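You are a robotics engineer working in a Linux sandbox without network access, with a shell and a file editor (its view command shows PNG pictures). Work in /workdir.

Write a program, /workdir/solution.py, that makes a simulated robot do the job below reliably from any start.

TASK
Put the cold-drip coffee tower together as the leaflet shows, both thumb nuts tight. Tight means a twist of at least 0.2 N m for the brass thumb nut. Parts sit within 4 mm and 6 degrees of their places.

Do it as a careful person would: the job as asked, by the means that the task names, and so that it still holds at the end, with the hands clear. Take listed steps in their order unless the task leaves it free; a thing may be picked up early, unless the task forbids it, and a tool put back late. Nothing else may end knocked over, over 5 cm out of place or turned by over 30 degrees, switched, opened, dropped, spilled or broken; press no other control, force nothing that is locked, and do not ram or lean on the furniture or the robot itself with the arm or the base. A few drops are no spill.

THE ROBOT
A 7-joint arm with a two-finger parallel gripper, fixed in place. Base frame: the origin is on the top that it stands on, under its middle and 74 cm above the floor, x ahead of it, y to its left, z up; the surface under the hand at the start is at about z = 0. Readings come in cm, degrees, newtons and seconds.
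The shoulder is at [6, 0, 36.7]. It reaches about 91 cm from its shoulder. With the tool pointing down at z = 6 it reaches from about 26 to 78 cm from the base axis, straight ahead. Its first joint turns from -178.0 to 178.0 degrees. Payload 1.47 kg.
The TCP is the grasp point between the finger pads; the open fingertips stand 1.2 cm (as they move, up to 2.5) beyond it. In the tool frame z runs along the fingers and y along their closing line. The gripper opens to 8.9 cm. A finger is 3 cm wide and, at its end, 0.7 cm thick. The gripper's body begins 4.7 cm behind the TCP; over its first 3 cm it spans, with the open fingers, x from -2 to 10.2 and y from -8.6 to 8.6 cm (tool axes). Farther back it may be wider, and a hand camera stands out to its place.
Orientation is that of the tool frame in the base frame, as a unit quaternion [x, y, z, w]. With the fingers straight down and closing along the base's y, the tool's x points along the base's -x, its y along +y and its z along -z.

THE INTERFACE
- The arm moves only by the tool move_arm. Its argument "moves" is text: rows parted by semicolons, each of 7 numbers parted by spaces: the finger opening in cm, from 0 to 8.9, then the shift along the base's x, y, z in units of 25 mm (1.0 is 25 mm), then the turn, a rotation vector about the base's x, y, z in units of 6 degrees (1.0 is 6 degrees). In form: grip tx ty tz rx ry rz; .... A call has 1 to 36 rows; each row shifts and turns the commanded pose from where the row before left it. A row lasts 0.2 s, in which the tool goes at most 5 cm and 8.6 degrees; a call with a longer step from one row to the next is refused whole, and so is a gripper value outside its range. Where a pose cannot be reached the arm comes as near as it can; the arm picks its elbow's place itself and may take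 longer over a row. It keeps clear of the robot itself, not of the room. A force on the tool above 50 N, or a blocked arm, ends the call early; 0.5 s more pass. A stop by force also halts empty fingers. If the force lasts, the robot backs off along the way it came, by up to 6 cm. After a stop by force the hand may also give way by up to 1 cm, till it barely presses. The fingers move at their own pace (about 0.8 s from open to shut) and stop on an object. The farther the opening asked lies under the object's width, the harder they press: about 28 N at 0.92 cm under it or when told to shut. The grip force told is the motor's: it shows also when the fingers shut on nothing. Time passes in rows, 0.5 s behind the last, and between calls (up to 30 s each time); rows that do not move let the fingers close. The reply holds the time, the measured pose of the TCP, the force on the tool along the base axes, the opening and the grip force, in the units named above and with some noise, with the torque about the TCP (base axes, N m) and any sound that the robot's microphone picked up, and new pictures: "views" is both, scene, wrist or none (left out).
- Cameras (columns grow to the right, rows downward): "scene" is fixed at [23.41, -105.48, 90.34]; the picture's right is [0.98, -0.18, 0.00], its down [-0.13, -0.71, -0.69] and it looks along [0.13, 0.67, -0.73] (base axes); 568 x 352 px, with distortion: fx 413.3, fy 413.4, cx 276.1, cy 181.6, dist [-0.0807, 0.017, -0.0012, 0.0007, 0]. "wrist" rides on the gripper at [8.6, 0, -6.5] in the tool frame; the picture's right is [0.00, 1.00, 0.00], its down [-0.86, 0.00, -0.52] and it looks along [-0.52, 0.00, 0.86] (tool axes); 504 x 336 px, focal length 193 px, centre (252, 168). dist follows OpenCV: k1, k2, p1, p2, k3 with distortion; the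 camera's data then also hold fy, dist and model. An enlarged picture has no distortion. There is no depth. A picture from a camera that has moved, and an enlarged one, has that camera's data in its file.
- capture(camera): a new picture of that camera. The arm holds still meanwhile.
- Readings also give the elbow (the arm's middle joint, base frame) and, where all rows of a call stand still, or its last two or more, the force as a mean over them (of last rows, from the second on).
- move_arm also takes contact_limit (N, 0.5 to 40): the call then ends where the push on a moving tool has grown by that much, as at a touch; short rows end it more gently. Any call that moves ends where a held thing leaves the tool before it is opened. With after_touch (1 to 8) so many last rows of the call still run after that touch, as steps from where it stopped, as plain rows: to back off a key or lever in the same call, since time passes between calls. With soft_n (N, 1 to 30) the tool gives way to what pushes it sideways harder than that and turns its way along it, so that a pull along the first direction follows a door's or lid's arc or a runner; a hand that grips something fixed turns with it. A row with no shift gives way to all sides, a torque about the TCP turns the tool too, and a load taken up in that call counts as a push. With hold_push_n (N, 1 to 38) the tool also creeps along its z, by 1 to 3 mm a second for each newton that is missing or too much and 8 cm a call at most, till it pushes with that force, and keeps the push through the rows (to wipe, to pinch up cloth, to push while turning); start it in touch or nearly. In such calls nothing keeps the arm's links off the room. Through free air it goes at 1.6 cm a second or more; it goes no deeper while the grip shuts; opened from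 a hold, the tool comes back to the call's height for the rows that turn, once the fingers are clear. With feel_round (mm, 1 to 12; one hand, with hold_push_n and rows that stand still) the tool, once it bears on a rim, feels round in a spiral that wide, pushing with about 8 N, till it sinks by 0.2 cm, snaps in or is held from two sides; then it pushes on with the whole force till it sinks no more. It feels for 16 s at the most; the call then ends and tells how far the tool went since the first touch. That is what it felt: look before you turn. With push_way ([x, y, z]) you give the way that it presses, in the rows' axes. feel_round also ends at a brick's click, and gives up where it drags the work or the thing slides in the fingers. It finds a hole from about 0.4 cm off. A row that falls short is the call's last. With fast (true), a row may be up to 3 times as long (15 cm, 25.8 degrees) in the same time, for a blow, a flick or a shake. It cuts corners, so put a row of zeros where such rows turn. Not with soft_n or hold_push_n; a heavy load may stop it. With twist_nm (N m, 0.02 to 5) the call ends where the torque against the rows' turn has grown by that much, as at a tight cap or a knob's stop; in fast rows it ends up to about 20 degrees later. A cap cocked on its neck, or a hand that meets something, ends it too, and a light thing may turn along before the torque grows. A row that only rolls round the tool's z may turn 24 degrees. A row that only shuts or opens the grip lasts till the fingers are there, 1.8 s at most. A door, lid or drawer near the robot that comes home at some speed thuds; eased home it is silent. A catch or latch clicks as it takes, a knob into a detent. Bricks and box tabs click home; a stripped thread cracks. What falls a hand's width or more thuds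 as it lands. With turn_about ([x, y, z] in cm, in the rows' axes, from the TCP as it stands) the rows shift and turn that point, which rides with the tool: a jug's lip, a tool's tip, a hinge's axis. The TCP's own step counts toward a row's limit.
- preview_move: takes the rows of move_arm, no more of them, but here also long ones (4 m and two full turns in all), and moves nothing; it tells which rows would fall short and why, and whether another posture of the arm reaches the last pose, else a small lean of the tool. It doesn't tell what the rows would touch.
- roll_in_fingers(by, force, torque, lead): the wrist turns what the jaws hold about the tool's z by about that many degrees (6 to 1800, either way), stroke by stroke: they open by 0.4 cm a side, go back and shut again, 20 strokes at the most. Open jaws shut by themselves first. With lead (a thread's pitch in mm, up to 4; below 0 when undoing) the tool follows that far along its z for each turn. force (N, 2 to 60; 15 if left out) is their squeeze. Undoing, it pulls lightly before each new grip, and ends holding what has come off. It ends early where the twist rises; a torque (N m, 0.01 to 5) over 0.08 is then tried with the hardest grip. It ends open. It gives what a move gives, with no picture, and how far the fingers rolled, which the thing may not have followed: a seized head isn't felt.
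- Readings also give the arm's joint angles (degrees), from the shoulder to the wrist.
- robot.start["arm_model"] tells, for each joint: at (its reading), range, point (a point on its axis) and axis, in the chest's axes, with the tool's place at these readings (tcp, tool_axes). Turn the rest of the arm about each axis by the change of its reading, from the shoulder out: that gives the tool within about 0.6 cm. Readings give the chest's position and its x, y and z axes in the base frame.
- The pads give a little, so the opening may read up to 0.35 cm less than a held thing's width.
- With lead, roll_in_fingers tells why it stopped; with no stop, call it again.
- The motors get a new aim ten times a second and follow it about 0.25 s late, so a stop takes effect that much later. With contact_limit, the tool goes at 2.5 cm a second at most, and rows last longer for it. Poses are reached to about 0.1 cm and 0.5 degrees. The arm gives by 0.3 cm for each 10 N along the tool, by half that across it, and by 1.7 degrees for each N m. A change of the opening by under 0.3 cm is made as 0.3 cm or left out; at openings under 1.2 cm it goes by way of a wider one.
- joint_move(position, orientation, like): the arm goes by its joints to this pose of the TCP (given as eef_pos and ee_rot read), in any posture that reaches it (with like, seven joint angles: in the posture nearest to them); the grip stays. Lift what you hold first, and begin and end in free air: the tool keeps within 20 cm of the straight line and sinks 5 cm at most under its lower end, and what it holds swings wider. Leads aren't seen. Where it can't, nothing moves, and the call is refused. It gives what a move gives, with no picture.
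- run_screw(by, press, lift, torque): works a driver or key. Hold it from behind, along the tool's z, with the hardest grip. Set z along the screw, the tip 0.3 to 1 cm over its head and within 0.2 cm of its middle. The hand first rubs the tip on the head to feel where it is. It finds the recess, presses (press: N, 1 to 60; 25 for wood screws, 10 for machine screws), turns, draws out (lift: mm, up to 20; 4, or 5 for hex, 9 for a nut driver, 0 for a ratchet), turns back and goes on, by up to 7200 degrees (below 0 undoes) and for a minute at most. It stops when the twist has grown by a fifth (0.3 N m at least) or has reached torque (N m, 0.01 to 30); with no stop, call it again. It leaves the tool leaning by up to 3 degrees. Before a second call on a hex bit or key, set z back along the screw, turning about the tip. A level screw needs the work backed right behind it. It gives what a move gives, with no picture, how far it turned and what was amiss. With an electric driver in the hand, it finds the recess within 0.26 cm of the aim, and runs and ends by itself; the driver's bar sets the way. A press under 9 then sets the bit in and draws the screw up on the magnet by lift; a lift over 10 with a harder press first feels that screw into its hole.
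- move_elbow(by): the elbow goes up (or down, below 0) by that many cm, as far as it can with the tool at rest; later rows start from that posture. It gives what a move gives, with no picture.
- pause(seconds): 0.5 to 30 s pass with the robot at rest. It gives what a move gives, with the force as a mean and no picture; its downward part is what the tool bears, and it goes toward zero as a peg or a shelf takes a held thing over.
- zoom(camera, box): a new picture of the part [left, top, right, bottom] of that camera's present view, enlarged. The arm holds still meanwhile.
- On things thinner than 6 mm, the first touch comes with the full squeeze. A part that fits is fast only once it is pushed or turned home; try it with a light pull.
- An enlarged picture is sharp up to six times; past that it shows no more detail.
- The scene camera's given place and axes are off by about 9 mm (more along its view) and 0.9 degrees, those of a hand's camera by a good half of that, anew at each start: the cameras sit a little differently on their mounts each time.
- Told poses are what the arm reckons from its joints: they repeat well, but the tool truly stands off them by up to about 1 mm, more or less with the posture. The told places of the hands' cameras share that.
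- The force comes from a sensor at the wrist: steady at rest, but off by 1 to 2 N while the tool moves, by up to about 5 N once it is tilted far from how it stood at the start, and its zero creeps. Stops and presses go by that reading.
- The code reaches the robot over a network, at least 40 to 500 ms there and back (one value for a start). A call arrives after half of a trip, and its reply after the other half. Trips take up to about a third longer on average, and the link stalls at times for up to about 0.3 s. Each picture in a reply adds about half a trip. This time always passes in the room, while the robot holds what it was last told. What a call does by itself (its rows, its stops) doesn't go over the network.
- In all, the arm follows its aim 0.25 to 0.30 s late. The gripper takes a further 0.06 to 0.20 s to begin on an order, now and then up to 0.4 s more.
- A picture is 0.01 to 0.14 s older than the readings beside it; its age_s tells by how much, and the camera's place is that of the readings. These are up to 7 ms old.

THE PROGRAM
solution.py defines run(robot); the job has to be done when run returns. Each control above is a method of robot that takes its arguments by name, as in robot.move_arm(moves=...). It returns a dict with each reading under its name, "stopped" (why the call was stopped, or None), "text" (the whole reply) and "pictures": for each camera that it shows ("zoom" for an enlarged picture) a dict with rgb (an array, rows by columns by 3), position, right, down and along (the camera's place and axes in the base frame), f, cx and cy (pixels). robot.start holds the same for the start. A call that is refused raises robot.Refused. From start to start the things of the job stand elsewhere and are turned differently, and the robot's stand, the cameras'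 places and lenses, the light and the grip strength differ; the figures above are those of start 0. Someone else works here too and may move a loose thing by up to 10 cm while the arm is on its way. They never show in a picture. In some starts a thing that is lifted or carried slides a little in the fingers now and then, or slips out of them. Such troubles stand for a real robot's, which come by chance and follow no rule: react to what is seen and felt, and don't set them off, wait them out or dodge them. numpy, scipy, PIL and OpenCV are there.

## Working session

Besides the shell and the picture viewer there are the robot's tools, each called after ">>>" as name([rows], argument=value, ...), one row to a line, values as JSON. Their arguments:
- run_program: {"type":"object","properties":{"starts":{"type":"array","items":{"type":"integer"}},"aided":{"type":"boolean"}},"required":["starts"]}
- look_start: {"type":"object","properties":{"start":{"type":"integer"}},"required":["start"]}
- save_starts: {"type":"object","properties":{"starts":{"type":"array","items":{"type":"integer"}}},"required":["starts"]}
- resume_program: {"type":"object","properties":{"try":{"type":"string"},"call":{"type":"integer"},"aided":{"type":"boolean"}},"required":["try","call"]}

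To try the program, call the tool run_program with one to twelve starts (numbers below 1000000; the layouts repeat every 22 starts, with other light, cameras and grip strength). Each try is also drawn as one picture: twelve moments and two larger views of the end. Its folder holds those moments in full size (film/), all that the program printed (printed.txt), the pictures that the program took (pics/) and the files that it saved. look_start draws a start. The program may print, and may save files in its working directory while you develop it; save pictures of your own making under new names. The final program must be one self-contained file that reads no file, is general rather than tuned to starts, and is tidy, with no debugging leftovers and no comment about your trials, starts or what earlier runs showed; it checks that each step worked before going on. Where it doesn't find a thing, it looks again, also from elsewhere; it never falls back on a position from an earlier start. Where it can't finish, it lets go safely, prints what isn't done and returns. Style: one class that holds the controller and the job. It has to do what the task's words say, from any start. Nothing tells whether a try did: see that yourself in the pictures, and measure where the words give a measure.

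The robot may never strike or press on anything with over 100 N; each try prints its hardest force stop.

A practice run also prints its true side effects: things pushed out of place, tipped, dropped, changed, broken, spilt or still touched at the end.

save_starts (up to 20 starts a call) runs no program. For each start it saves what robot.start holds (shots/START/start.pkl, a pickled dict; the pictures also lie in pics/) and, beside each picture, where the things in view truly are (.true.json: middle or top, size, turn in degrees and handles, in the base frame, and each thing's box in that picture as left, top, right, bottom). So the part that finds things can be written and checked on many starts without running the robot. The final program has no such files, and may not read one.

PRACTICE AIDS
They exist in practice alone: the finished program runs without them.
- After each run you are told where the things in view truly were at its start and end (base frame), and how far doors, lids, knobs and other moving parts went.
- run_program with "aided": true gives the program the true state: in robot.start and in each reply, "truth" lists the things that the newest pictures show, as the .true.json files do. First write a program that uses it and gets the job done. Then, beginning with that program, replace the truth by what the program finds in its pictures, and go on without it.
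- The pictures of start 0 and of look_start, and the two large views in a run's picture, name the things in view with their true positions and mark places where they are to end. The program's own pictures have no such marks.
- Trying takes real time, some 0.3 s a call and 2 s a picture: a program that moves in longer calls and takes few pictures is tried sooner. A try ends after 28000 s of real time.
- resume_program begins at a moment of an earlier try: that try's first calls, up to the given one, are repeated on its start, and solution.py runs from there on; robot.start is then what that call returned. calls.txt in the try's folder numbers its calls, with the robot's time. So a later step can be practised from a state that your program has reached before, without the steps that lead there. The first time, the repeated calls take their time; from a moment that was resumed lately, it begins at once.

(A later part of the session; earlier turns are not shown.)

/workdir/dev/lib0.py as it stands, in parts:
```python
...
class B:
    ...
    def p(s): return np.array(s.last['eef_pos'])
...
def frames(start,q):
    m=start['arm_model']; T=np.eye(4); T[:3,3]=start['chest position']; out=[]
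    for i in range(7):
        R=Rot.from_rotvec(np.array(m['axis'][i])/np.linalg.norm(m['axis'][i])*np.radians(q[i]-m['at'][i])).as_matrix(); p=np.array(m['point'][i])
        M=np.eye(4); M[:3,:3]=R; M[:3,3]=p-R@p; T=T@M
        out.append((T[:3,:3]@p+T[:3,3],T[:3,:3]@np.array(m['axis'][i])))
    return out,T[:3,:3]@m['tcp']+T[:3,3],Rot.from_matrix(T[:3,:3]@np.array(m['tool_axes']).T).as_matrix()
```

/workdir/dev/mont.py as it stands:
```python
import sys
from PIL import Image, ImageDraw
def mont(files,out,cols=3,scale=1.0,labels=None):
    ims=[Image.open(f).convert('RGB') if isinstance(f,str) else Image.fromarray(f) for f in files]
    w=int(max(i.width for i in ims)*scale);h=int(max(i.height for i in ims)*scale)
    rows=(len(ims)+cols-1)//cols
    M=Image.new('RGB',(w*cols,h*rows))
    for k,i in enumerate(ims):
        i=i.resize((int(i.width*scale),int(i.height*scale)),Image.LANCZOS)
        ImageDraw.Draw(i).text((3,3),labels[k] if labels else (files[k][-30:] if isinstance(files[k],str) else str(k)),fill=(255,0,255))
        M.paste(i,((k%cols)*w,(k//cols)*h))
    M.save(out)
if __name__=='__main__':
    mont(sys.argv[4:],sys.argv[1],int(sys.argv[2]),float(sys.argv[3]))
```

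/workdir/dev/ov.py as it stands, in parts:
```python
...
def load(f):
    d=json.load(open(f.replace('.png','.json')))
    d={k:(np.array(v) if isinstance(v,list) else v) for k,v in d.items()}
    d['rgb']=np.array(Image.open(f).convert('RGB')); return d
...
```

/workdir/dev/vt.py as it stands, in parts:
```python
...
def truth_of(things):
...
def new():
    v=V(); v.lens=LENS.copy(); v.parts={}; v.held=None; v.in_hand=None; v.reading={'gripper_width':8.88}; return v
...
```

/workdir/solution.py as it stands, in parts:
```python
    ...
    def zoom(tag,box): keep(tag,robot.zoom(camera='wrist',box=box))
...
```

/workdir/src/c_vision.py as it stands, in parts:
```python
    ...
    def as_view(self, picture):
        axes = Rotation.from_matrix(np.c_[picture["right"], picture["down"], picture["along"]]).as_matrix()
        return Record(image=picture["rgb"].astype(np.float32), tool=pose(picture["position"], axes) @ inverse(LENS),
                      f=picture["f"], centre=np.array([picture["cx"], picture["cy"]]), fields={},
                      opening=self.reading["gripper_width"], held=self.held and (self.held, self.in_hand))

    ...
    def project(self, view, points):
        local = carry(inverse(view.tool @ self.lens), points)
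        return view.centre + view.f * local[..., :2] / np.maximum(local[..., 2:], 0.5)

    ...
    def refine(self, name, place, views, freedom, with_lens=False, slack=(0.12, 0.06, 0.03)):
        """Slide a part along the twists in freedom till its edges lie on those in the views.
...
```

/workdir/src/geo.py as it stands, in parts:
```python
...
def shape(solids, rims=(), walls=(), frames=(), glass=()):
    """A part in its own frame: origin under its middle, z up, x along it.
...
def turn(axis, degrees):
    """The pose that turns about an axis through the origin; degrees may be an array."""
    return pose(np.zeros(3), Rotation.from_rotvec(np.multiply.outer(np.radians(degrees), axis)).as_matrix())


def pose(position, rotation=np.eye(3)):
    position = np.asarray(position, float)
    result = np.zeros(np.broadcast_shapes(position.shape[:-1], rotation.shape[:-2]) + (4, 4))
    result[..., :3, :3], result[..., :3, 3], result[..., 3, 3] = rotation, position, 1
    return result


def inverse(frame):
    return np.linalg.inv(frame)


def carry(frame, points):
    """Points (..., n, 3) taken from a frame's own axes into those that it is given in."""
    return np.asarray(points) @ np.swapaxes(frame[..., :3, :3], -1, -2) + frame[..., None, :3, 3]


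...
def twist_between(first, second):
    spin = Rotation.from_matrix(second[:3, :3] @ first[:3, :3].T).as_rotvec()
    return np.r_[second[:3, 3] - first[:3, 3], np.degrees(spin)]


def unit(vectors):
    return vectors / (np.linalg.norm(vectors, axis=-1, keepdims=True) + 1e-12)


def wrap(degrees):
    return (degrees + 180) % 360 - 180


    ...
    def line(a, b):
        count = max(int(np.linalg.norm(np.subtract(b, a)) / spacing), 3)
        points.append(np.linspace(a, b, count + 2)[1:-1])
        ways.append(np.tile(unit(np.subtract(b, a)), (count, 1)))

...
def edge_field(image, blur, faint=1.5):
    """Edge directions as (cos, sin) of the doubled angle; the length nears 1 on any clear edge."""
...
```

View /workdir/v/a.png

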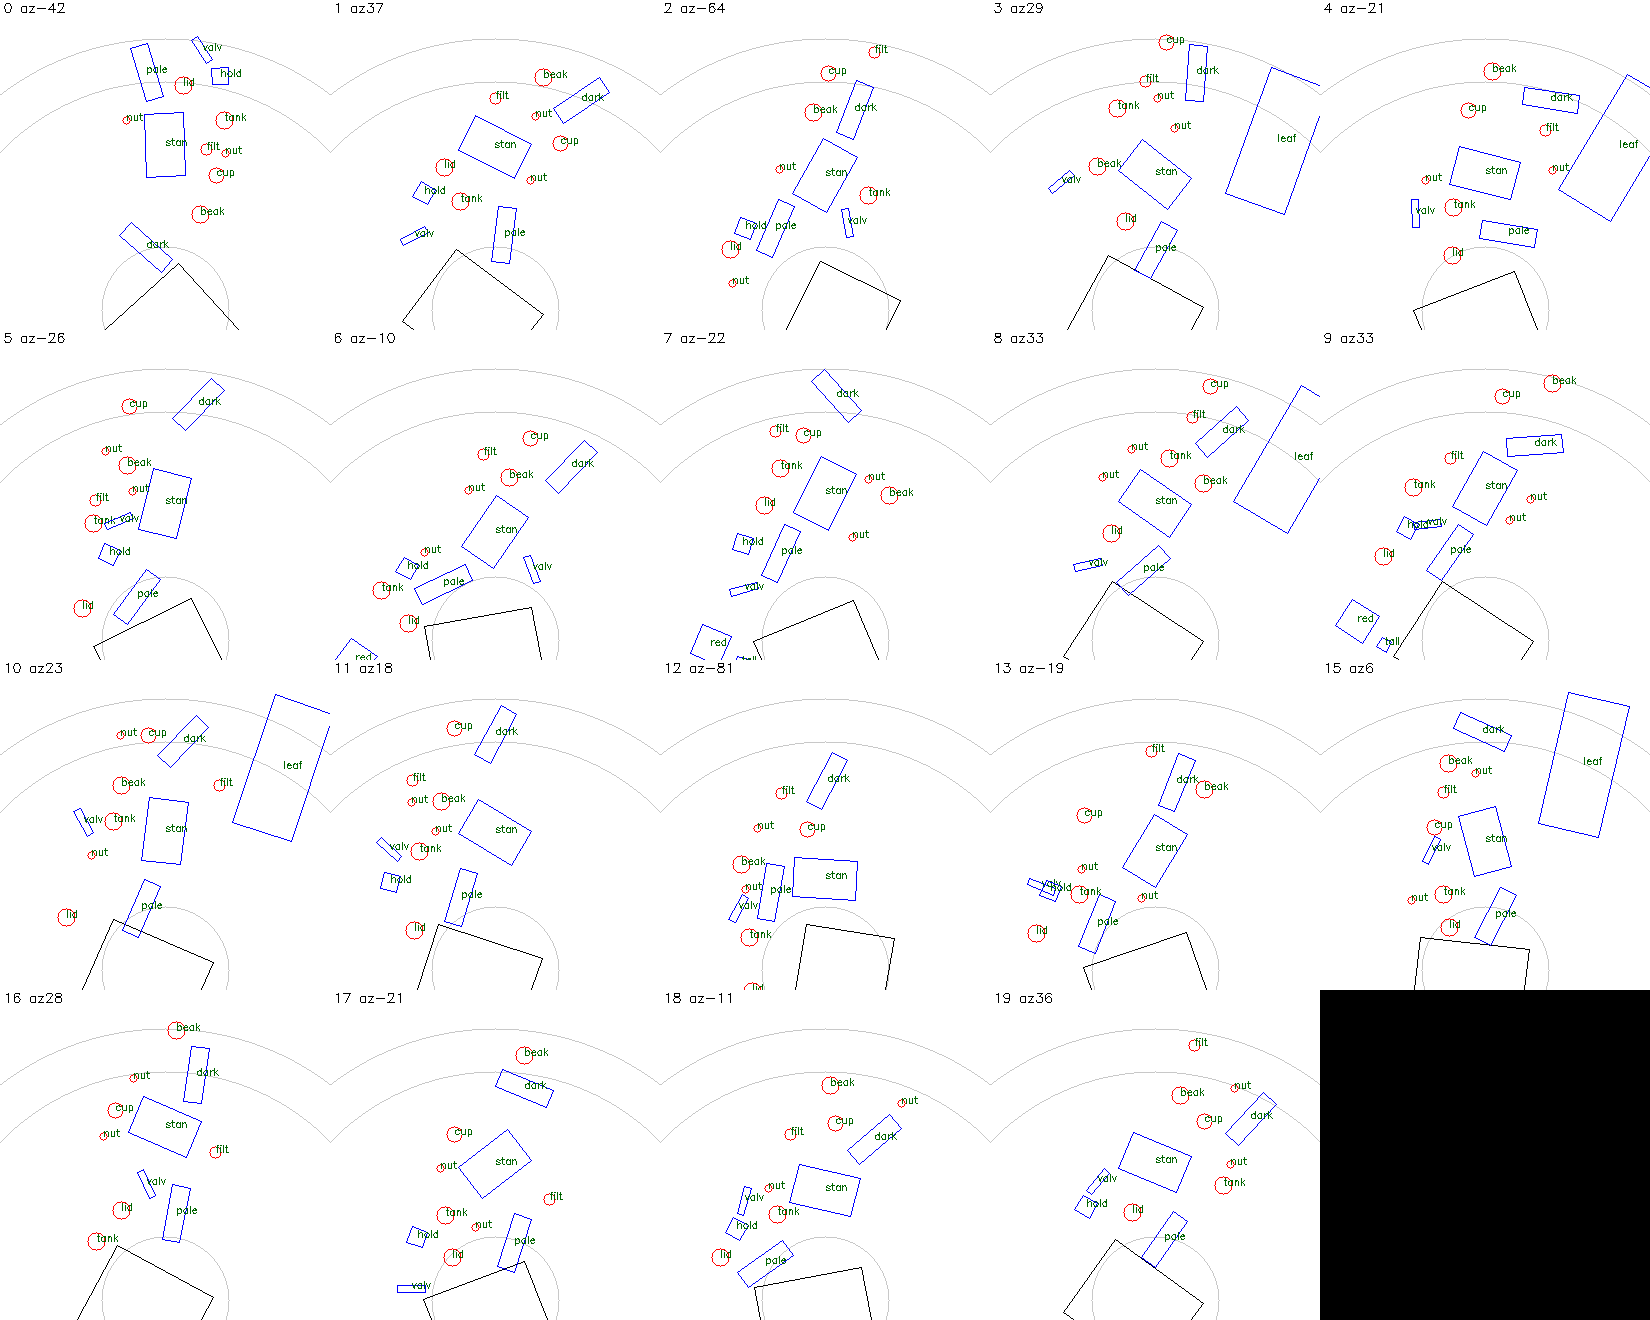

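```bash
cd /workdir && cat > src/hand.py <<'E'


SHOULDER = np.array([6, 0, 36.7])
DOWN = turn(EX, 180)
ACROSS = turn(EZ, 90)
LENS = pose([8.64, 0, -6.43]) @ turn(EY, -31.15) @ ACROSS
WIDE_F, WIDE_SIZE = 192.8, np.array([504, 336])
OPEN = 8.9
LEVEL = np.eye(6)[[0, 1, 5]]
HAND_SOLIDS = [(0, -8, -4.7, 2.1, 5.0), (0, -15, -8, 3.4, 5.0), (0, -18, -15, 5.2, 0), (0, -28, -18, 4.2, 0),
               (-4.35, -11.8, -8.2, 1.15, 1.6), (9.05, -9.6, -6.4, 1.65, 1.25),
               (4.3, -14, -10.6, 0.8, 0.5), (5.8, -13, -9.5, 0.7, 0.5), (7.2, -12, -8.5, 0.7, 0.5)]


def fingertip(opening):
    """How far the fingertips stand beyond the TCP at an opening."""
    return np.sqrt(5.5 ** 2 - (opening / 2 - 0.9) ** 2) - 3.0


def finger_solids(opening):
    """The fingers and their links, in the tool frame turned so that x runs along the closing line."""
    tip, half = fingertip(opening), opening / 2
    link, knuckle = (5.05 + 0.02 * opening - 0.0155 * opening ** 2) / 2, 4.2 + 0.26 * opening
    return [(side * (half + out), back, front, hx, hy) for side in (-1, 1)
            for out, back, front, hx, hy in ((0.35, tip - 3.9, tip, 0.35, 1.6), (1.0, tip - 3.9, tip - 0.9, 0.35, 0.85),
                                             (1.4, tip - 7.5, tip - 3.7, 1.5, 1.4),
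                                             (link, -knuckle - 4, 1.3 - knuckle, link, 1.4))]


def dot(first, second):
    return (first * second).sum(axis=-1, keepdims=True)


def swing(vectors, axes, degrees):
    """Vectors turned about axes that stand square to them."""
    return vectors * np.cos(np.radians(degrees)) + np.cross(axes, vectors) * np.sin(np.radians(degrees))


def angle_about(axes, first, second):
    return np.degrees(np.arctan2(dot(np.cross(first, second), axes), dot(first, second)))[..., 0]


def posture(tools):
    """The arm with its elbow up, for tool poses: joint angles, links as (end, end, radius) and reach to spare."""
    along = tools[..., :3, 2]
    flange = tools[..., :3, 3] - 24.68 * along
    side = unit(np.cross(EZ, flange - SHOULDER))
    pivot = unit(side - along * dot(side, along))
    for _ in range(10):
        wrist = flange + 7.6 * np.cross(pivot, along)
        span = np.linalg.norm(wrist - SHOULDER, axis=-1, keepdims=True)
        side = unit(np.cross(EZ, wrist - SHOULDER))
        dip = np.degrees(np.arccos(np.clip((35.12 ** 2 + span ** 2 - 29.77 ** 2) / (2 * 35.12 * span), -1, 1)))
        lower = swing(unit(wrist - SHOULDER), side, dip)
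        forearm = swing(lower, side, 12.75)
        square = np.cross(forearm, along)
        pivot = unit(square * np.sign(dot(square, side)) + 0.4 * pivot)
    elbow = wrist - 35.12 * lower
    upper = swing(unit(elbow - SHOULDER), side, -10.16)
    joints = np.stack([angle_about(EZ, EY, side), angle_about(side, EZ, upper), 0 * span[..., 0],
                       angle_about(side, upper, -forearm) + 180, angle_about(forearm, side, pivot),
                       angle_about(pivot, forearm, along), angle_about(along, -pivot, tools[..., :3, 1])], axis=-1)
    links = [(wrist + 2 * pivot, wrist - 5.5 * pivot, 4.3), (wrist - 5.5 * pivot, wrist - 12 * forearm, 4.3),
             (wrist - 12 * forearm, wrist - 26 * forearm, 4.3), (wrist - 14 * forearm, elbow - 6.5 * side, 4.6),
             (elbow + 2.8 * side, elbow - 6.5 * side, 4.7), (elbow, SHOULDER + 0 * elbow, 5.5), (wrist, flange, 4.0)]
    return Record(joints=joints, links=links, elbow=elbow, spare=64.89 - span[..., 0])


def to_polar(tool):
    """A tool pose as radius, bearing, height, lean (two angles) and spin about the arm's first axis."""
    x, y, z = tool[:3, 3] - SHOULDER * [1, 1, 0]
    bearing = np.degrees(np.arctan2(y, x))
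    local = turn(EZ, -bearing) @ tool @ DOWN
    lean = unit(np.cross(EZ, local[:3, 2])) * np.degrees(np.arccos(np.clip(local[2, 2], -1, 1)))
    upright = turn(lean, -1) @ local
    return np.array([np.hypot(x, y), bearing, z, *lean[:2], angle_about(EZ, EX, upright[:3, 0])])


def from_polar(polar):
    radius, bearing, z, lean_x, lean_y, spin = np.moveaxis(np.asarray(polar, float), -1, 0)
    offset = pose(np.stack([radius, 0 * z, z], axis=-1))
    lean = turn(np.stack([lean_x, lean_y, 0 * z], axis=-1), 1)
    return pose(SHOULDER * [1, 1, 0]) @ turn(EZ, bearing) @ offset @ lean @ turn(EZ, spin) @ DOWN


def sweep(stations):
    """Tool poses at short steps along straight lines between stations in polar terms."""
    steps = [stations[0]]
    for first, second in zip(stations, stations[1:]):
        radius, bearing, z, lean_x, lean_y, spin = np.subtract(second, first)
        length = np.linalg.norm([radius, np.radians(bearing) * max(first[0], second[0]), z])
        count = int(max(length / 3.5, (abs(bearing + spin) + np.hypot(lean_x, lean_y)) / 8)) + 1
        steps += list(np.linspace(first, second, count + 1)[1:])
    return from_polar(steps)
E
cat > dev/t_ik.py <<'E'
import sys; sys.path.insert(0,'/workdir/dev')
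from vt import *
for s in (0,16):
    st,log=pickle.load(open(f'/workdir/runs/009_start{s}/log.pkl','rb'))
    for l in log:
        if l['tag'].startswith('wide'):
            T=pose(l['eef_pos'],Rotation.from_quat(l['ee_rot']).as_matrix())
            print(l['joint angles'],posture(T).joints.round(1),to_polar(T).round(1),np.abs(from_polar(to_polar(T))-T).max().round(4))
T=from_polar([60,20,10,20,-25,50]); p=posture(T); print(p.joints.round(1),to_polar(T))
from lib0 import frames
print(frames(st,p.joints)[1:],T)
E
python3 dev/t_ik.py
```

```text
[-26.9, -11.1, -5.9, 119.9, -0.8, 71.4, 0.8] [-33.3 -11.    0.  119.9   0.4  71.4  -0.3] [ 42.  -33.1  38.    0.4   0.2  -0. ] 0.0
[-16.9, -12.7, 3.6, 124.4, 0.6, 58.4, -0.7] [-13.  -12.6   0.  124.4  -0.3  58.5  -0. ] [ 45.1 -13.1  37.9  -0.2  -9.7   0.3] 0.0
[-30.3, 26.9, -3.5, 84.6, 2.7, 37.2, -1.5] [-33.1  26.8   0.   84.7  -0.   37.    0.1] [ 72.  -33.1  38.   -0.  -31.4  -0.1] 0.0
[-37.5, -13.5, -14.1, 124.6, -4.5, 58.4, 3.6] [-52.9 -13.1   0.  124.8  -0.4  58.2   0.4] [ 45.  -53.   38.   -0.3 -10.2  -0. ] 0.0
[-14.1, -13.6, 34.0, 120.0, 8.0, 71.7, -6.7] [ 2.330e+01 -1.110e+01  0.000e+00  1.201e+02  1.000e-01  7.110e+01
 -0.000e+00] [42.  23.4 38.   0.1  0.1 -0.1] 0.0
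[-2.3, -17.8, 41.4, 124.3, 13.8, 59.6, -10.8] [ 43.7 -13.    0.  124.7  -0.9  58.2   0.6] [ 45.   43.4  38.   -0.7 -10.1   0.1] 0.0
[-1.7, 30.9, 32.6, 83.1, -24.2, 40.5, 13.4] [23.2 27.1  0.  84.   0.3 37.9 -0.4] [ 72.   23.3  38.    0.2 -31.    0.2] 0.0
[-24.3, -14.7, 25.1, 124.7, 8.1, 58.8, -6.1] [ 3.300e+00 -1.320e+01  0.000e+00  1.248e+02  3.000e-01  5.830e+01
  1.000e-01] [ 44.9   3.4  38.    0.2 -10.1  -0.4] 0.0
[  18.4   37.1    0.   110.7   72.1   21.1 -118. ] [ 60.  20.  10.  20. -25.  50.]
(array([62.368928  , 20.53439272,  9.9871632 ]), array([[ 0.26453624,  0.92419073,  0.27548517],
       [ 0.8123207 , -0.36750293,  0.45285392],
       [ 0.519765  ,  0.10398604, -0.8479571 ]])) [[ 0.26445644  0.92413727  0.27574099 62.38155725]
 [ 0.81232409 -0.36756381  0.45279842 20.5212086 ]
 [ 0.51980031  0.10424559 -0.84790359 10.        ]
 [ 0.          0.          0.          1.        ]]
```

```bash
cd /workdir && cat > dev/exp1.py <<'E'
import sys,pickle,time; sys.path.insert(0,'/workdir/dev')
exec(''.join(open(f'/workdir/src/{n}.py').read() for n in ('geo','hand')))
class X:
    def __init__(s,robot): s.robot=robot; s.reading=robot.start; s.grip=8.9; s.log=[]
    @property
    def tool(s): return pose(s.reading['eef_pos'],Rotation.from_quat(s.reading['ee_rot']).as_matrix())
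    def here(s):
        q=to_polar(s.tool); j=s.reading['joint angles'][6]; q[5]=wrap(q[5]+j)-j; return q
    def follow(s,P,**kw):
        rows=[f'{s.grip:.2f} '+' '.join('%.4f'%v for v in twist_between(a,b)/[2.5,2.5,2.5,6,6,6]) for a,b in zip(P,P[1:])]
        for i in range(0,len(rows),36):
            s.reading=s.robot.move_arm(moves=';'.join(rows[i:i+36]),**kw)
            if s.reading['stopped']: print('STOP',s.reading['stopped']); return False
        return True
    def go(s,*q): s.follow(sweep([s.here(),*q])); return q[-1]
    def keep(s,tag,r):
        s.log.append(dict(tag=tag,pic=list(r['pictures'].values())[0],**{k:s.reading[k] for k in ('eef_pos','ee_rot','joint angles','gripper_width','elbow')}))
def run(robot):
    x=X(robot); out=open('out.txt','w'); t0=time.time()
    def st(n,q=None):
        e=twist_between(from_polar(q),x.tool).round(2) if q is not None else ''
        print(n,x.reading['time'],round(time.time()-t0),x.reading['joint angles'],e,'elbow off',np.linalg.norm(posture(x.tool).elbow-x.reading['elbow']).round(1),file=out,flush=True)
    sc=robot.start['pictures']['scene']; g=sc['position']-sc['along']*sc['position'][2]/sc['along'][2]
    az=np.degrees(np.arctan2(g[1],g[0]-6)); side=np.sign(np.cross(g,sc['position'])[2])
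    h=x.here(); st('start')
    up=h.copy(); up[2]=40
    q=x.go(up,[42,az+10*side,40,0,0,h[5]],[42,az+10*side,40,0,0,0]); st('there',q)
    T=from_polar(q)
    x.reading=robot.joint_move(position=T[:3,3].tolist(),orientation=Rotation.from_matrix(T[:3,:3]).as_quat().tolist(),like=posture(T).joints.tolist()); st('normal',q)
    for k in range(3):
        x.reading=robot.move_arm(moves='8.9 0 0 0 0 0 0'); st('zero',q)
    S=[(38+7*(i%2),d,38,0,-10,0) for i,d in enumerate((50,38,26,14,2,-10,-20))]+[(64+7*(i%2),d,38,0,-31,0) for i,d in enumerate((-12,-4,4,12,20))]
    for i,s_ in enumerate(S):
        q=np.array(s_,float); q[1]=az+side*q[1]; x.go(q); st(f's{i}',q)
        x.reading=robot.pause(seconds=0.6); st(' p',q)
        x.keep('wide',robot.capture(camera='wrist'))
    t=[t for t in robot.start['truth'] if 'stand' in t['name']][0]['centre']
    r,a=np.hypot(t[0]-6,t[1]),np.degrees(np.arctan2(t[1],t[0]-6))
    for sp in (-120,0,120):
        q=x.go([r,a,31,0,0,sp]); st('cal',q); x.reading=robot.pause(seconds=0.8); st(' p',q)
        x.keep('calwide',robot.capture(camera='wrist'))
        x.keep('cal',robot.zoom(camera='wrist',box=[102,60,402,260]))
    pickle.dump((robot.start,x.log),open('log.pkl','wb'))
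E
cp dev/exp1.py solution.py
```

```text
(no output)
```

>>> run_program(starts=[0,10,12,9], aided=true)

```text
start 0: the program ran to its end; ended at 66 s after 53 calls; force stops 0; side effects: none; picture: runs/010_start0/film.png
truly, at the start (base frame, cm): coffee tower stand middle [44.1, -34.7, 12.1], turned -40.0 degrees; clear beaker middle [20.6, -28.3, 3.4], turned -139.0 degrees; dark shelf middle [24.4, -8.8, 0.7], turned 6.0 degrees; amber grounds cup middle [26.2, -40.3, 3.7], turned 59.0 degrees; coffee filter middle [34.4, -43.2, 3.0], turned 123.0 degrees; pale shelf middle [64.7, -45.8, 0.7], turned -26.0 degrees; blue water tank middle [37.3, -53.7, 4.6], turned 146.0 degrees; wooden tank lid middle [54.1, -51.5, 1.0], turned -138.0 degrees; brass drip valve middle [58.2, -63.3, 0.7], turned 170.0 degrees; brass thumb nut middle [29.5, -47.0, 0.8], turned 146.0 degrees; brass thumb nut middle [57.7, -31.0, 0.8], turned 131.0 degrees; wooden valve holder middle [48.4, -61.9, 2.0], turned -40.0 degrees
truly, at the end (base frame, cm): coffee tower stand middle [44.1, -34.7, 12.1], turned -40.0 degrees; clear beaker middle [20.6, -28.3, 3.4], turned -139.0 degrees; dark shelf middle [24.4, -8.8, 0.7], turned 6.0 degrees; amber grounds cup middle [26.2, -40.3, 3.7], turned 59.0 degrees; coffee filter middle [34.4, -43.2, 3.0], turned 123.0 degrees; pale shelf middle [64.7, -45.8, 0.7], turned -26.0 degrees; blue water tank middle [37.3, -53.7, 4.6], turned 146.0 degrees; wooden tank lid middle [54.1, -51.5, 1.0], turned -138.0 degrees; brass drip valve middle [58.2, -63.3, 0.7], turned 170.0 degrees; brass thumb nut middle [29.5, -47.0, 0.8], turned 146.0 degrees; brass thumb nut middle [57.7, -31.0, 0.8], turned 131.0 degrees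; wooden valve holder middle [48.4, -61.9, 2.0], turned -40.0 degrees

start 10: the program ran to its end; ended at 86 s after 53 calls; force stops 0; side effects: none; picture: runs/010_start10/film.png
truly, at the start (base frame, cm): coffee tower stand middle [45.8, 17.1, 12.1], turned 16.0 degrees; clear beaker middle [53.6, 35.2, 3.4], turned 10.0 degrees; dark shelf middle [73.8, 23.0, 0.7], turned -21.0 degrees; amber grounds cup middle [71.2, 33.5, 3.7], turned 13.0 degrees; coffee filter middle [65.8, 7.0, 3.0], turned 17.0 degrees; pale shelf middle [20.8, 14.4, 0.7], turned -180.0 degrees; blue water tank middle [42.3, 33.1, 4.6], turned -85.0 degrees; wooden tank lid middle [8.9, 34.9, 1.0], turned 16.0 degrees; brass drip valve middle [38.4, 41.6, 0.7], turned 52.0 degrees; brass thumb nut middle [67.9, 41.9, 0.8], turned -17.0 degrees; brass thumb nut middle [29.9, 35.1, 0.8], turned 44.0 degrees; leaflet middle [78.5, -9.1, 13.3], turned -175.0 degrees
truly, at the end (base frame, cm): coffee tower stand middle [45.8, 17.1, 12.1], turned 16.0 degrees; clear beaker middle [53.6, 35.2, 3.4], turned 10.0 degrees; dark shelf middle [73.8, 23.0, 0.7], turned -21.0 degrees; amber grounds cup middle [71.2, 33.5, 3.7], turned 13.0 degrees; coffee filter middle [65.8, 7.0, 3.0], turned 17.0 degrees; pale shelf middle [20.8, 14.4, 0.7], turned -180.0 degrees; blue water tank middle [42.3, 33.1, 4.6], turned -85.0 degrees; wooden tank lid middle [8.9, 34.9, 1.0], turned 16.0 degrees; brass drip valve middle [38.4, 41.6, 0.7], turned 52.0 degrees; brass thumb nut middle [67.9, 41.9, 0.8], turned -17.0 degrees; brass thumb nut middle [29.9, 35.1, 0.8], turned 44.0 degrees; wooden valve holder middle [22.0, 39.5, 2.0], turned -175.0 degrees

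start 12: the program ran to its end; ended at 66 s after 53 calls; force stops 0; side effects: none; picture: runs/010_start12/film.png
truly, at the start (base frame, cm): coffee tower stand middle [10.4, -28.1, 12.1], turned 6.0 degrees; clear beaker middle [37.0, -28.5, 3.4], turned -97.0 degrees; dark shelf middle [14.5, -58.4, 0.7], turned 71.0 degrees; amber grounds cup middle [18.3, -42.6, 3.7], turned -176.0 degrees; coffee filter middle [27.8, -52.3, 3.0], turned 62.0 degrees; pale shelf middle [26.5, -21.4, 0.7], turned -91.0 degrees; blue water tank middle [31.0, -6.5, 4.6], turned -91.0 degrees; wooden tank lid middle [27.4, 10.2, 1.0], turned -151.0 degrees; brass drip valve middle [35.6, -14.7, 0.7], turned 70.0 degrees; brass thumb nut middle [34.3, -20.9, 0.8], turned -37.0 degrees; brass thumb nut middle [33.8, -40.5, 0.8], turned -78.0 degrees
truly, at the end (base frame, cm): coffee tower stand middle [10.4, -28.1, 12.1], turned 6.0 degrees; clear beaker middle [37.0, -28.5, 3.4], turned -97.0 degrees; dark shelf middle [14.5, -58.4, 0.7], turned 71.0 degrees; amber grounds cup middle [18.3, -42.6, 3.7], turned -176.0 degrees; coffee filter middle [27.8, -52.3, 3.0], turned 62.0 degrees; pale shelf middle [26.5, -21.4, 0.7], turned -91.0 degrees; blue water tank middle [31.0, -6.5, 4.6], turned -91.0 degrees; wooden tank lid middle [27.4, 10.2, 1.0], turned -151.0 degrees; brass drip valve middle [35.6, -14.7, 0.7], turned 70.0 degrees; brass thumb nut middle [34.3, -20.9, 0.8], turned -37.0 degrees; brass thumb nut middle [33.8, -40.5, 0.8], turned -78.0 degrees

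start 9: the program ran to its end; ended at 66 s after 53 calls; force stops 0; side effects: none; picture: runs/010_start9/film.png
truly, at the start (base frame, cm): coffee tower stand middle [45.6, 26.0, 12.1], turned -176.0 degrees; clear beaker middle [84.6, 26.3, 3.4], turned -32.0 degrees; dark shelf middle [65.4, 20.4, 0.7], turned -53.0 degrees; amber grounds cup middle [72.5, 37.1, 3.7], turned 24.0 degrees; coffee filter middle [47.5, 40.2, 3.0], turned 13.0 degrees; pale shelf middle [22.9, 24.1, 0.7], turned 178.0 degrees; blue water tank middle [33.6, 44.7, 4.6], turned 3.0 degrees; wooden tank lid middle [10.4, 40.8, 1.0], turned 23.0 degrees; brass drip valve middle [26.3, 34.8, 0.7], turned 131.0 degrees; brass thumb nut middle [41.4, 14.1, 0.8], turned 41.0 degrees; brass thumb nut middle [50.5, 12.3, 0.8], turned -30.0 degrees; wooden valve holder middle [22.0, 39.5, 2.0], turned -175.0 degrees; red strainer middle [-11.0, 36.5, 2.5], turned 180.0 degrees; tall bamboo post middle [-12.5, 25.5, 9.4], turned -175.0 degrees
truly, at the end (base frame, cm): coffee tower stand middle [45.6, 26.0, 12.1], turned -176.0 degrees; clear beaker middle [84.6, 26.3, 3.4], turned -32.0 degrees; dark shelf middle [65.4, 20.4, 0.7], turned -53.0 degrees; amber grounds cup middle [72.5, 37.1, 3.7], turned 24.0 degrees; coffee filter middle [47.5, 40.2, 3.0], turned 13.0 degrees; pale shelf middle [22.9, 24.1, 0.7], turned 178.0 degrees; blue water tank middle [33.6, 44.7, 4.6], turned 3.0 degrees; wooden tank lid middle [10.4, 40.8, 1.0], turned 23.0 degrees; brass drip valve middle [26.3, 34.8, 0.7], turned 131.0 degrees; brass thumb nut middle [41.4, 14.1, 0.8], turned 41.0 degrees; brass thumb nut middle [50.5, 12.3, 0.8], turned -30.0 degrees; wooden valve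 holder middle [22.0, 39.5, 2.0], turned -175.0 degrees
```

```bash
cd /workdir && cat runs/010_start10/out.txt && python3 - <<'E'
import sys; sys.path.insert(0,'/workdir/dev')
from vt import *
st,log=pickle.load(open('runs/010_start10/log.pkl','rb'))
mont([l['pic']['rgb'] for l in log[:14]]+[st['pictures']['scene']['rgb']],'v/a.png',4,0.8)
E
```

```text
start 0.0 0 [74.2, -18.6, -57.8, 133.8, -18.6, 57.7, -152.0]  elbow off 8.2
there 6.6 3 [56.5, -12.7, -25.9, 116.9, -5.6, 74.8, 4.9] [ 0.   -0.   -0.03 -0.05  0.22 -0.1 ] elbow off 2.9
normal 8.4 5 [27.0, -11.6, 0.8, 117.3, -0.1, 74.2, 0.1] [-0.03  0.02  0.   -0.17 -0.28  0.12] elbow off 0.1
zero 9.6 5 [27.2, -11.6, 0.7, 117.3, -0.2, 74.2, 0.1] [-0.03  0.01  0.   -0.17 -0.28  0.01] elbow off 0.1
zero 10.9 6 [27.2, -11.6, 0.7, 117.3, -0.2, 74.2, 0.1] [-0.03  0.01  0.   -0.17 -0.28  0.01] elbow off 0.1
zero 12.1 6 [27.2, -11.6, 0.7, 117.3, -0.2, 74.2, 0.1] [-0.03  0.01  0.   -0.17 -0.28  0.01] elbow off 0.1
s0 15.0 8 [47.1, -28.4, 17.5, 136.3, 10.3, 61.4, -8.8] [-0.03 -0.   -0.02 -0.12  0.25  0.08] elbow off 4.8
 p 16.6 9 [47.1, -28.3, 17.4, 136.3, 10.4, 61.5, -8.8] [ 0.04 -0.02  0.01 -0.12  0.25  0.08] elbow off 4.8
s1 19.1 11 [38.8, -13.2, 15.5, 124.3, 4.4, 58.7, -3.5] [ 0.06  0.03 -0.02 -0.14  0.07 -0.01] elbow off 1.9
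 p 20.6 11 [38.9, -13.4, 15.5, 124.5, 4.3, 58.6, -3.5] [ 0.04 -0.01 -0.03 -0.08 -0.04  0.04] elbow off 1.8
s2 23.1 13 [33.5, -27.4, 8.5, 136.6, 5.4, 60.5, -4.4] [ 0.    0.02  0.05  0.35  0.26 -0.22] elbow off 2.3
 p 24.6 14 [33.5, -27.3, 8.6, 136.5, 5.3, 60.6, -4.3] [ 0.    0.07  0.05  0.24  0.21 -0.13] elbow off 2.4
s3 27.1 16 [26.4, -13.0, 5.0, 124.7, 1.2, 58.3, -1.2] [ 0.05 -0.02 -0.03 -0.22 -0.09  0.29] elbow off 0.6
 p 28.6 17 [26.4, -13.2, 4.9, 124.8, 1.2, 58.3, -1.3] [-0.02 -0.13 -0.03 -0.22 -0.09  0.29] elbow off 0.6
s4 31.0 19 [22.3, -27.3, -2.2, 136.8, -1.1, 60.3, 1.2] [-0.04  0.05  0.07  0.27 -0.08 -0.21] elbow off 0.6
 p 32.6 20 [22.3, -27.1, -2.1, 136.7, -1.1, 60.3, 1.2] [-0.02  0.09  0.07  0.15 -0.1  -0.11] elbow off 0.6
s5 35.2 22 [16.2, -13.0, -8.0, 124.6, -1.9, 58.4, 1.2] [ 0.01 -0.04 -0.03  0.22  0.12  0.2 ] elbow off 0.9
 p 36.7 23 [16.2, -13.1, -7.9, 124.7, -2.0, 58.4, 1.3] [-0.01 -0.   -0.02  0.22  0.01  0.2 ] elbow off 0.9
s6 39.3 24 [10.0, -27.6, -10.4, 136.7, -6.1, 60.7, 5.3] [-0.06 -0.    0.   -0.02  0.02 -0.18] elbow off 2.8
 p 40.9 25 [9.9, -27.4, -10.2, 136.5, -6.3, 60.8, 5.5] [-0.02 -0.01 -0.01 -0.24  0.13 -0.2 ] elbow off 2.8
s7 44.2 27 [13.7, 11.6, -8.4, 106.0, 3.1, 31.8, -2.0] [ 0.06  0.06  0.1  -0.05  0.34 -0.06] elbow off 0.7
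 p 45.8 28 [13.7, 11.4, -8.4, 106.3, 3.1, 31.6, -2.0] [ 0.01  0.04  0.04  0.06  0.23 -0.03] elbow off 0.7
s8 48.2 30 [17.5, 25.0, -4.5, 87.5, 2.5, 36.4, -1.4] [ 0.05 -0.04  0.   -0.32 -0.25 -0.02] elbow off 0.7
 p 49.8 30 [17.4, 24.9, -4.4, 87.6, 2.6, 36.1, -1.6] [ 0.05 -0.04 -0.01 -0.19 -0.45 -0.  ] elbow off 0.7
s9 52.2 32 [22.8, 11.1, -1.1, 106.9, 0.1, 31.0, 0.0] [-0.13 -0.01 -0.09 -0.06  0.06 -0.01] elbow off 0.1
 p 53.8 33 [22.7, 11.2, -1.0, 106.7, 0.3, 31.2, -0.2] [-0.08  0.01 -0.06 -0.06  0.06 -0.01] elbow off 0.1
s10 56.4 35 [27.5, 25.1, 2.7, 86.9, -1.3, 37.3, 0.8] [-0.03  0.    0.01  0.17  0.44  0.03] elbow off 0.4
 p 58.0 35 [27.5, 25.1, 2.7, 87.0, -1.3, 37.2, 0.8] [-0.03  0.    0.01  0.2   0.33  0.02] elbow off 0.4
s11 60.4 37 [31.9, 11.4, 6.3, 106.5, -2.8, 31.2, 2.2] [ 0.02 -0.01 -0.02 -0.1  -0.04 -0.24] elbow off 0.6
 p 62.0 38 [31.8, 11.4, 6.3, 106.4, -2.7, 31.4, 2.1] [ 0.06 -0.02  0.03 -0.14  0.09 -0.27] elbow off 0.6
cal 67.9 41 [25.2, -6.0, -1.7, 126.3, -0.8, 59.6, 120.8] [-0.   -0.02  0.16 -0.34 -0.3  -0.15] elbow off 0.1
 p 69.7 42 [25.2, -5.9, -1.7, 126.2, -0.8, 59.6, 120.7] [ 0.01 -0.    0.14 -0.42 -0.22  0.1 ] elbow off 0.1
cal 75.2 46 [29.0, -5.6, -5.5, 126.1, -0.8, 59.7, 0.6] [-0.02  0.01 -0.07 -0.27  0.18  0.18] elbow off 0.3
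 p 77.0 47 [29.0, -5.6, -5.5, 126.1, -0.8, 59.7, 0.8] [-0.01  0.03 -0.07 -0.27  0.18 -0.07] elbow off 0.3
cal 82.4 51 [41.3, -5.9, -17.7, 126.2, -1.9, 59.5, -118.6] [ 0.03 -0.04 -0.11  0.18  0.18 -0.08] elbow off 0.9
 p 84.3 52 [41.2, -5.9, -17.6, 126.2, -1.8, 59.5, -118.4] [ 0.03 -0.03 -0.11  0.18  0.18 -0.19] elbow off 0.9
```

View /workdir/v/a.png

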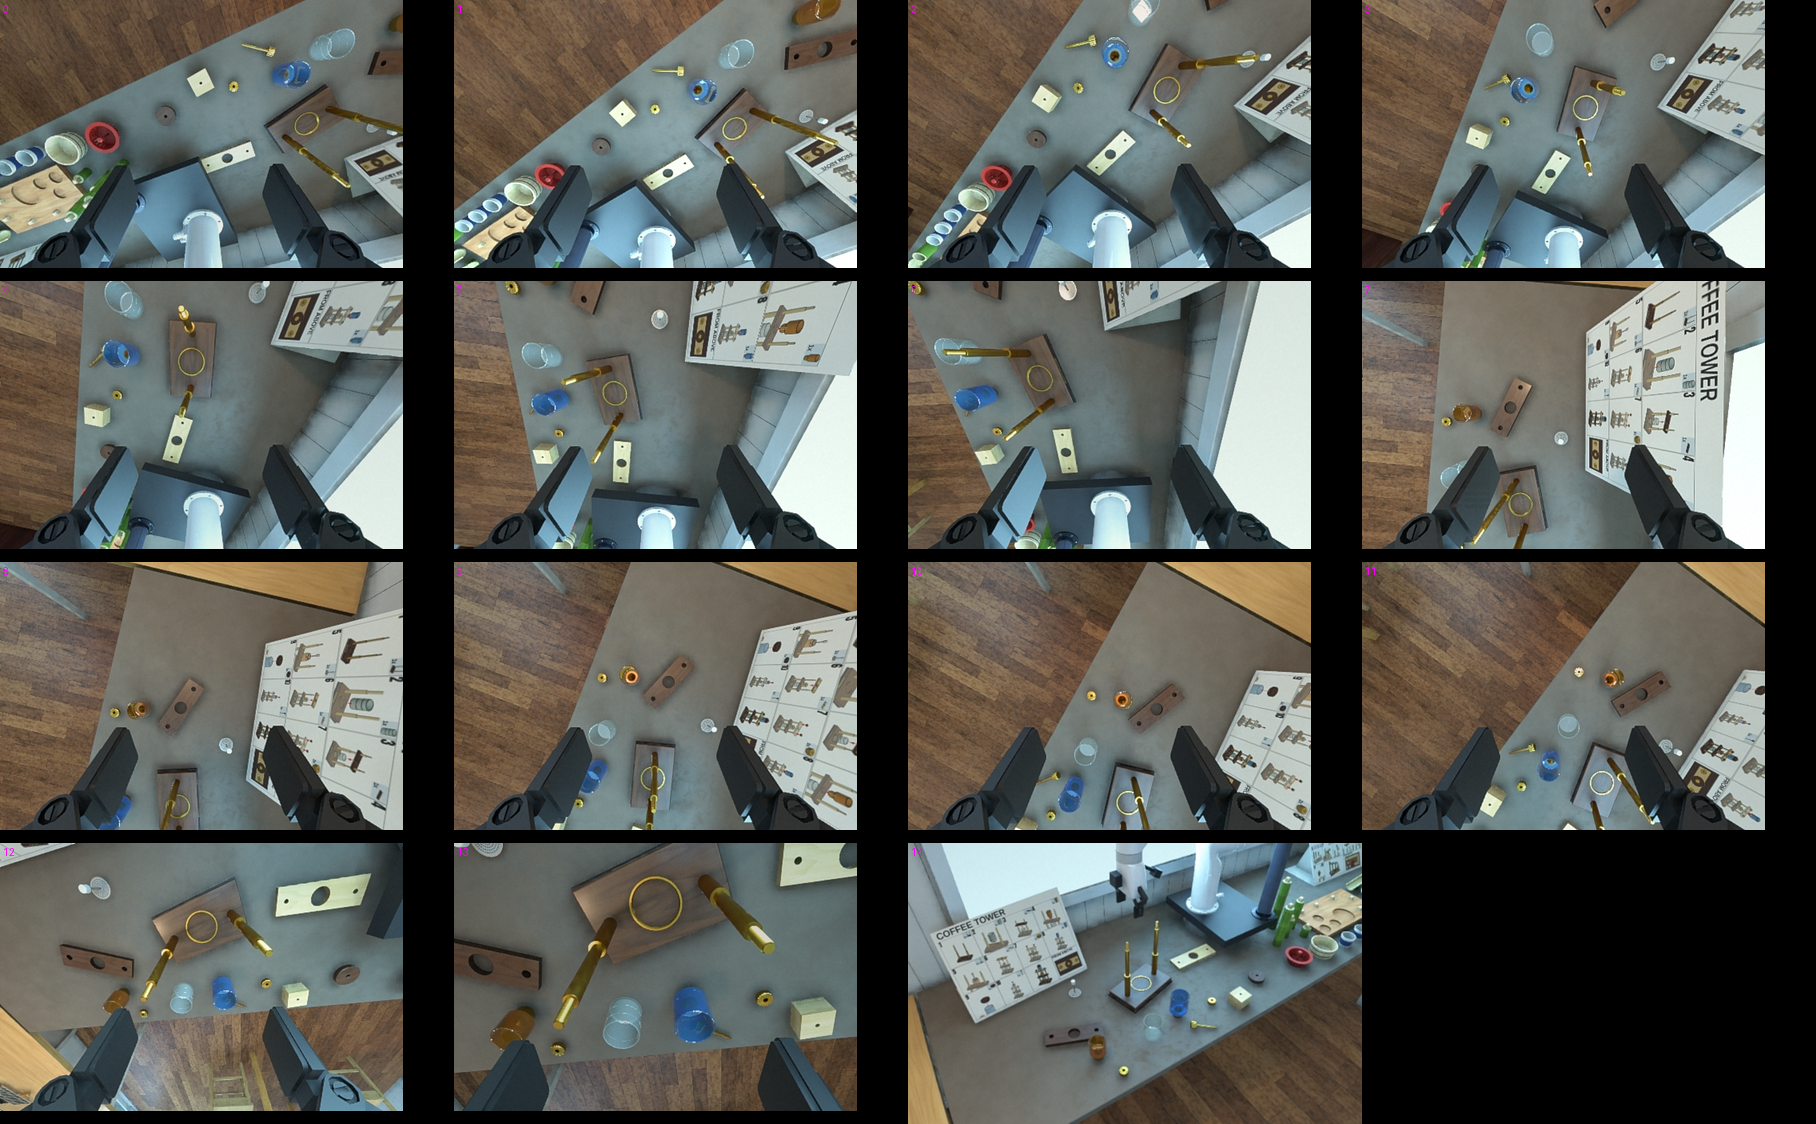

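```bash
cd /workdir && python3 dev/mont.py v/a.png 5 0.62 $(for s in 0 1 2 3 4 5 6 7 8 9 10 11 12 13 15 16 17 18 19; do echo shots/$s/pics/000_scene.png; done)
```

```text
(no output)
```

View /workdir/v/a.png

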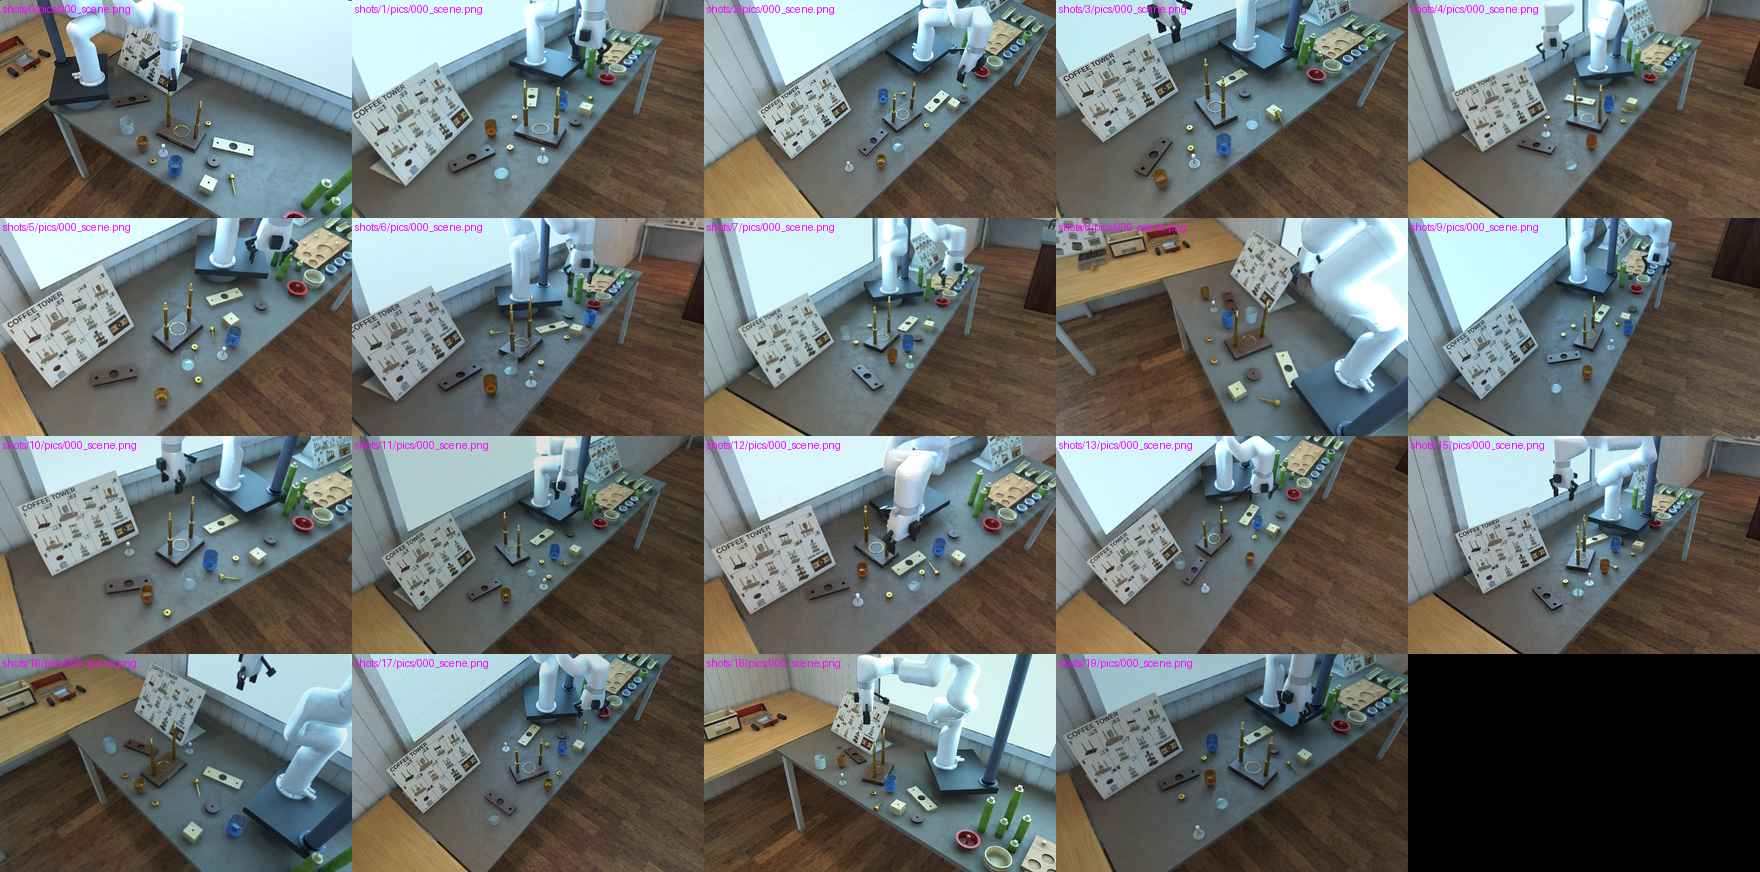

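```bash
cd /workdir && cat > dev/t_find.py <<'E'
import sys; sys.path.insert(0,'/workdir/dev')
from vt import *
CELL=0.4; N=320
def flatten(v,view,z,origin):
    T=inverse(view.tool@v.lens)[:3]
    K=np.array([[view.f,0,view.centre[0]-.5],[0,view.f,view.centre[1]-.5],[0,0,1]])
    H=K@T@np.array([[CELL,0,origin[0]],[0,CELL,origin[1]],[0,0,z],[0,0,1]])
    if not hasattr(view,'clear'):
        m=np.ones(view.image.shape[:2],np.float32)
        for x,z0,z1,hx,hy in finger_solids(view.opening)[0:3]+finger_solids(view.opening)[4:7]:
            c=carry(view.tool@ACROSS,list(itertools.product((x-hx-.2,x+hx+.2),(-hy-.3,hy+.3),(z0,z1+.3))))
            cv2.fillConvexPoly(m,cv2.convexHull(v.project(view,c).astype(np.int32)),0)
        view.clear=m
    fl=cv2.INTER_LINEAR|cv2.WARP_INVERSE_MAP
    im=cv2.warpPerspective(view.image,H,(N,N),flags=fl,borderMode=cv2.BORDER_REPLICATE)
    ok=cv2.warpPerspective(view.clear,H,(N,N),flags=fl)>.99
    e=v.eye(view); yy,xx=np.mgrid[:N,:N]*CELL
    ok&=np.hypot(xx+origin[0]-e[0],yy+origin[1]-e[1])<1.3*(e[2]-z)
    return im,ok
def load(s,run='010'):
    st,log=pickle.load(open(f'/workdir/runs/{run}_start{s}/log.pkl','rb'))
    v=new(); return v,st,[v.as_view(l['pic']) for l in log if l['tag']=='wide'],[v.as_view(l['pic']) for l in log if l['tag'].startswith('cal')]
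if __name__=='__main__':
  ims=[]
  for s in (0,10,12,9):
    v,st,views,cal=load(s); tr=truth_of(st['truth'])
    place,q=v.refine('stand',tr['stand'],views+cal,LEVEL,True,(.6,.3,.15,.08,.04)); print(s,q,twist_between(LENS,v.lens).round(2),twist_between(tr['stand'],place).round(2))
    origin=place[:2,3]-N*CELL/2
    L=[flatten(v,w,1,origin) for w in views]
    A=np.array([np.where(ok[...,None],im,np.nan) for im,ok in L])
    ims.append(np.nan_to_num(np.nanmedian(A,0)).astype(np.uint8)[::-1])
    F=sum(edge_field(im,0.8)*ok[...,None] for im,ok in L)/(sum(ok*1. for im,ok in L)[...,None]+1)
    ims.append(np.clip(np.linalg.norm(F,axis=2)*300,0,255).astype(np.uint8)[::-1])
  mont(ims,'/workdir/v/a.png',4,1.4)
E
python3 dev/t_find.py 2>&1 | grep -v -i warn
```

```text
  ims.append(np.nan_to_num(np.nanmedian(A,0)).astype(np.uint8)[::-1])
0 0.8832218404301309 [-0.07  0.32  0.47  0.25  0.06  0.25] [ 0.05  0.04  0.    0.    0.   -0.4 ]
10 0.924843797883084 [-0.5   0.22  0.28 -0.01 -0.2   0.77] [ 0.01 -0.02  0.    0.    0.   -0.11]
12 0.8771352798136097 [-0.22 -0.14 -0.93 -0.09  0.23 -0.13] [0.02 0.06 0.   0.   0.   0.55]
9 0.8930321007352391 [ 0.06 -0.7   0.04  0.04  0.15 -0.78] [ 0.03 -0.04  0.    0.    0.   -0.26]
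Traceback (most recent call last):
  File "/workdir/dev/t_find.py", line 34, in <module>
    mont(ims,'/workdir/v/a.png',4,1.4)
    ~~~~^^^^^^^^^^^^^^^^^^^^^^^^^^^^^^
  File "/workdir/dev/mont.py", line 10, in mont
    ImageDraw.Draw(i).text((3,3),labels[k] if labels else (files[k][-30:] if isinstance(files[k],str) else str(k)),fill=(255,0,255))
    ~~~~~~~~~~~~~~~~~~~~~~^^^^^^^^^^^^^^^^^^^^^^^^^^^^^^^^^^^^^^^^^^^^^^^^^^^^^^^^^^^^^^^^^^^^^^^^^^^^^^^^^^^^^^^^^^^^^^^^^^^^^^^^^^
TypeError: color must be int or single-element tuple
```

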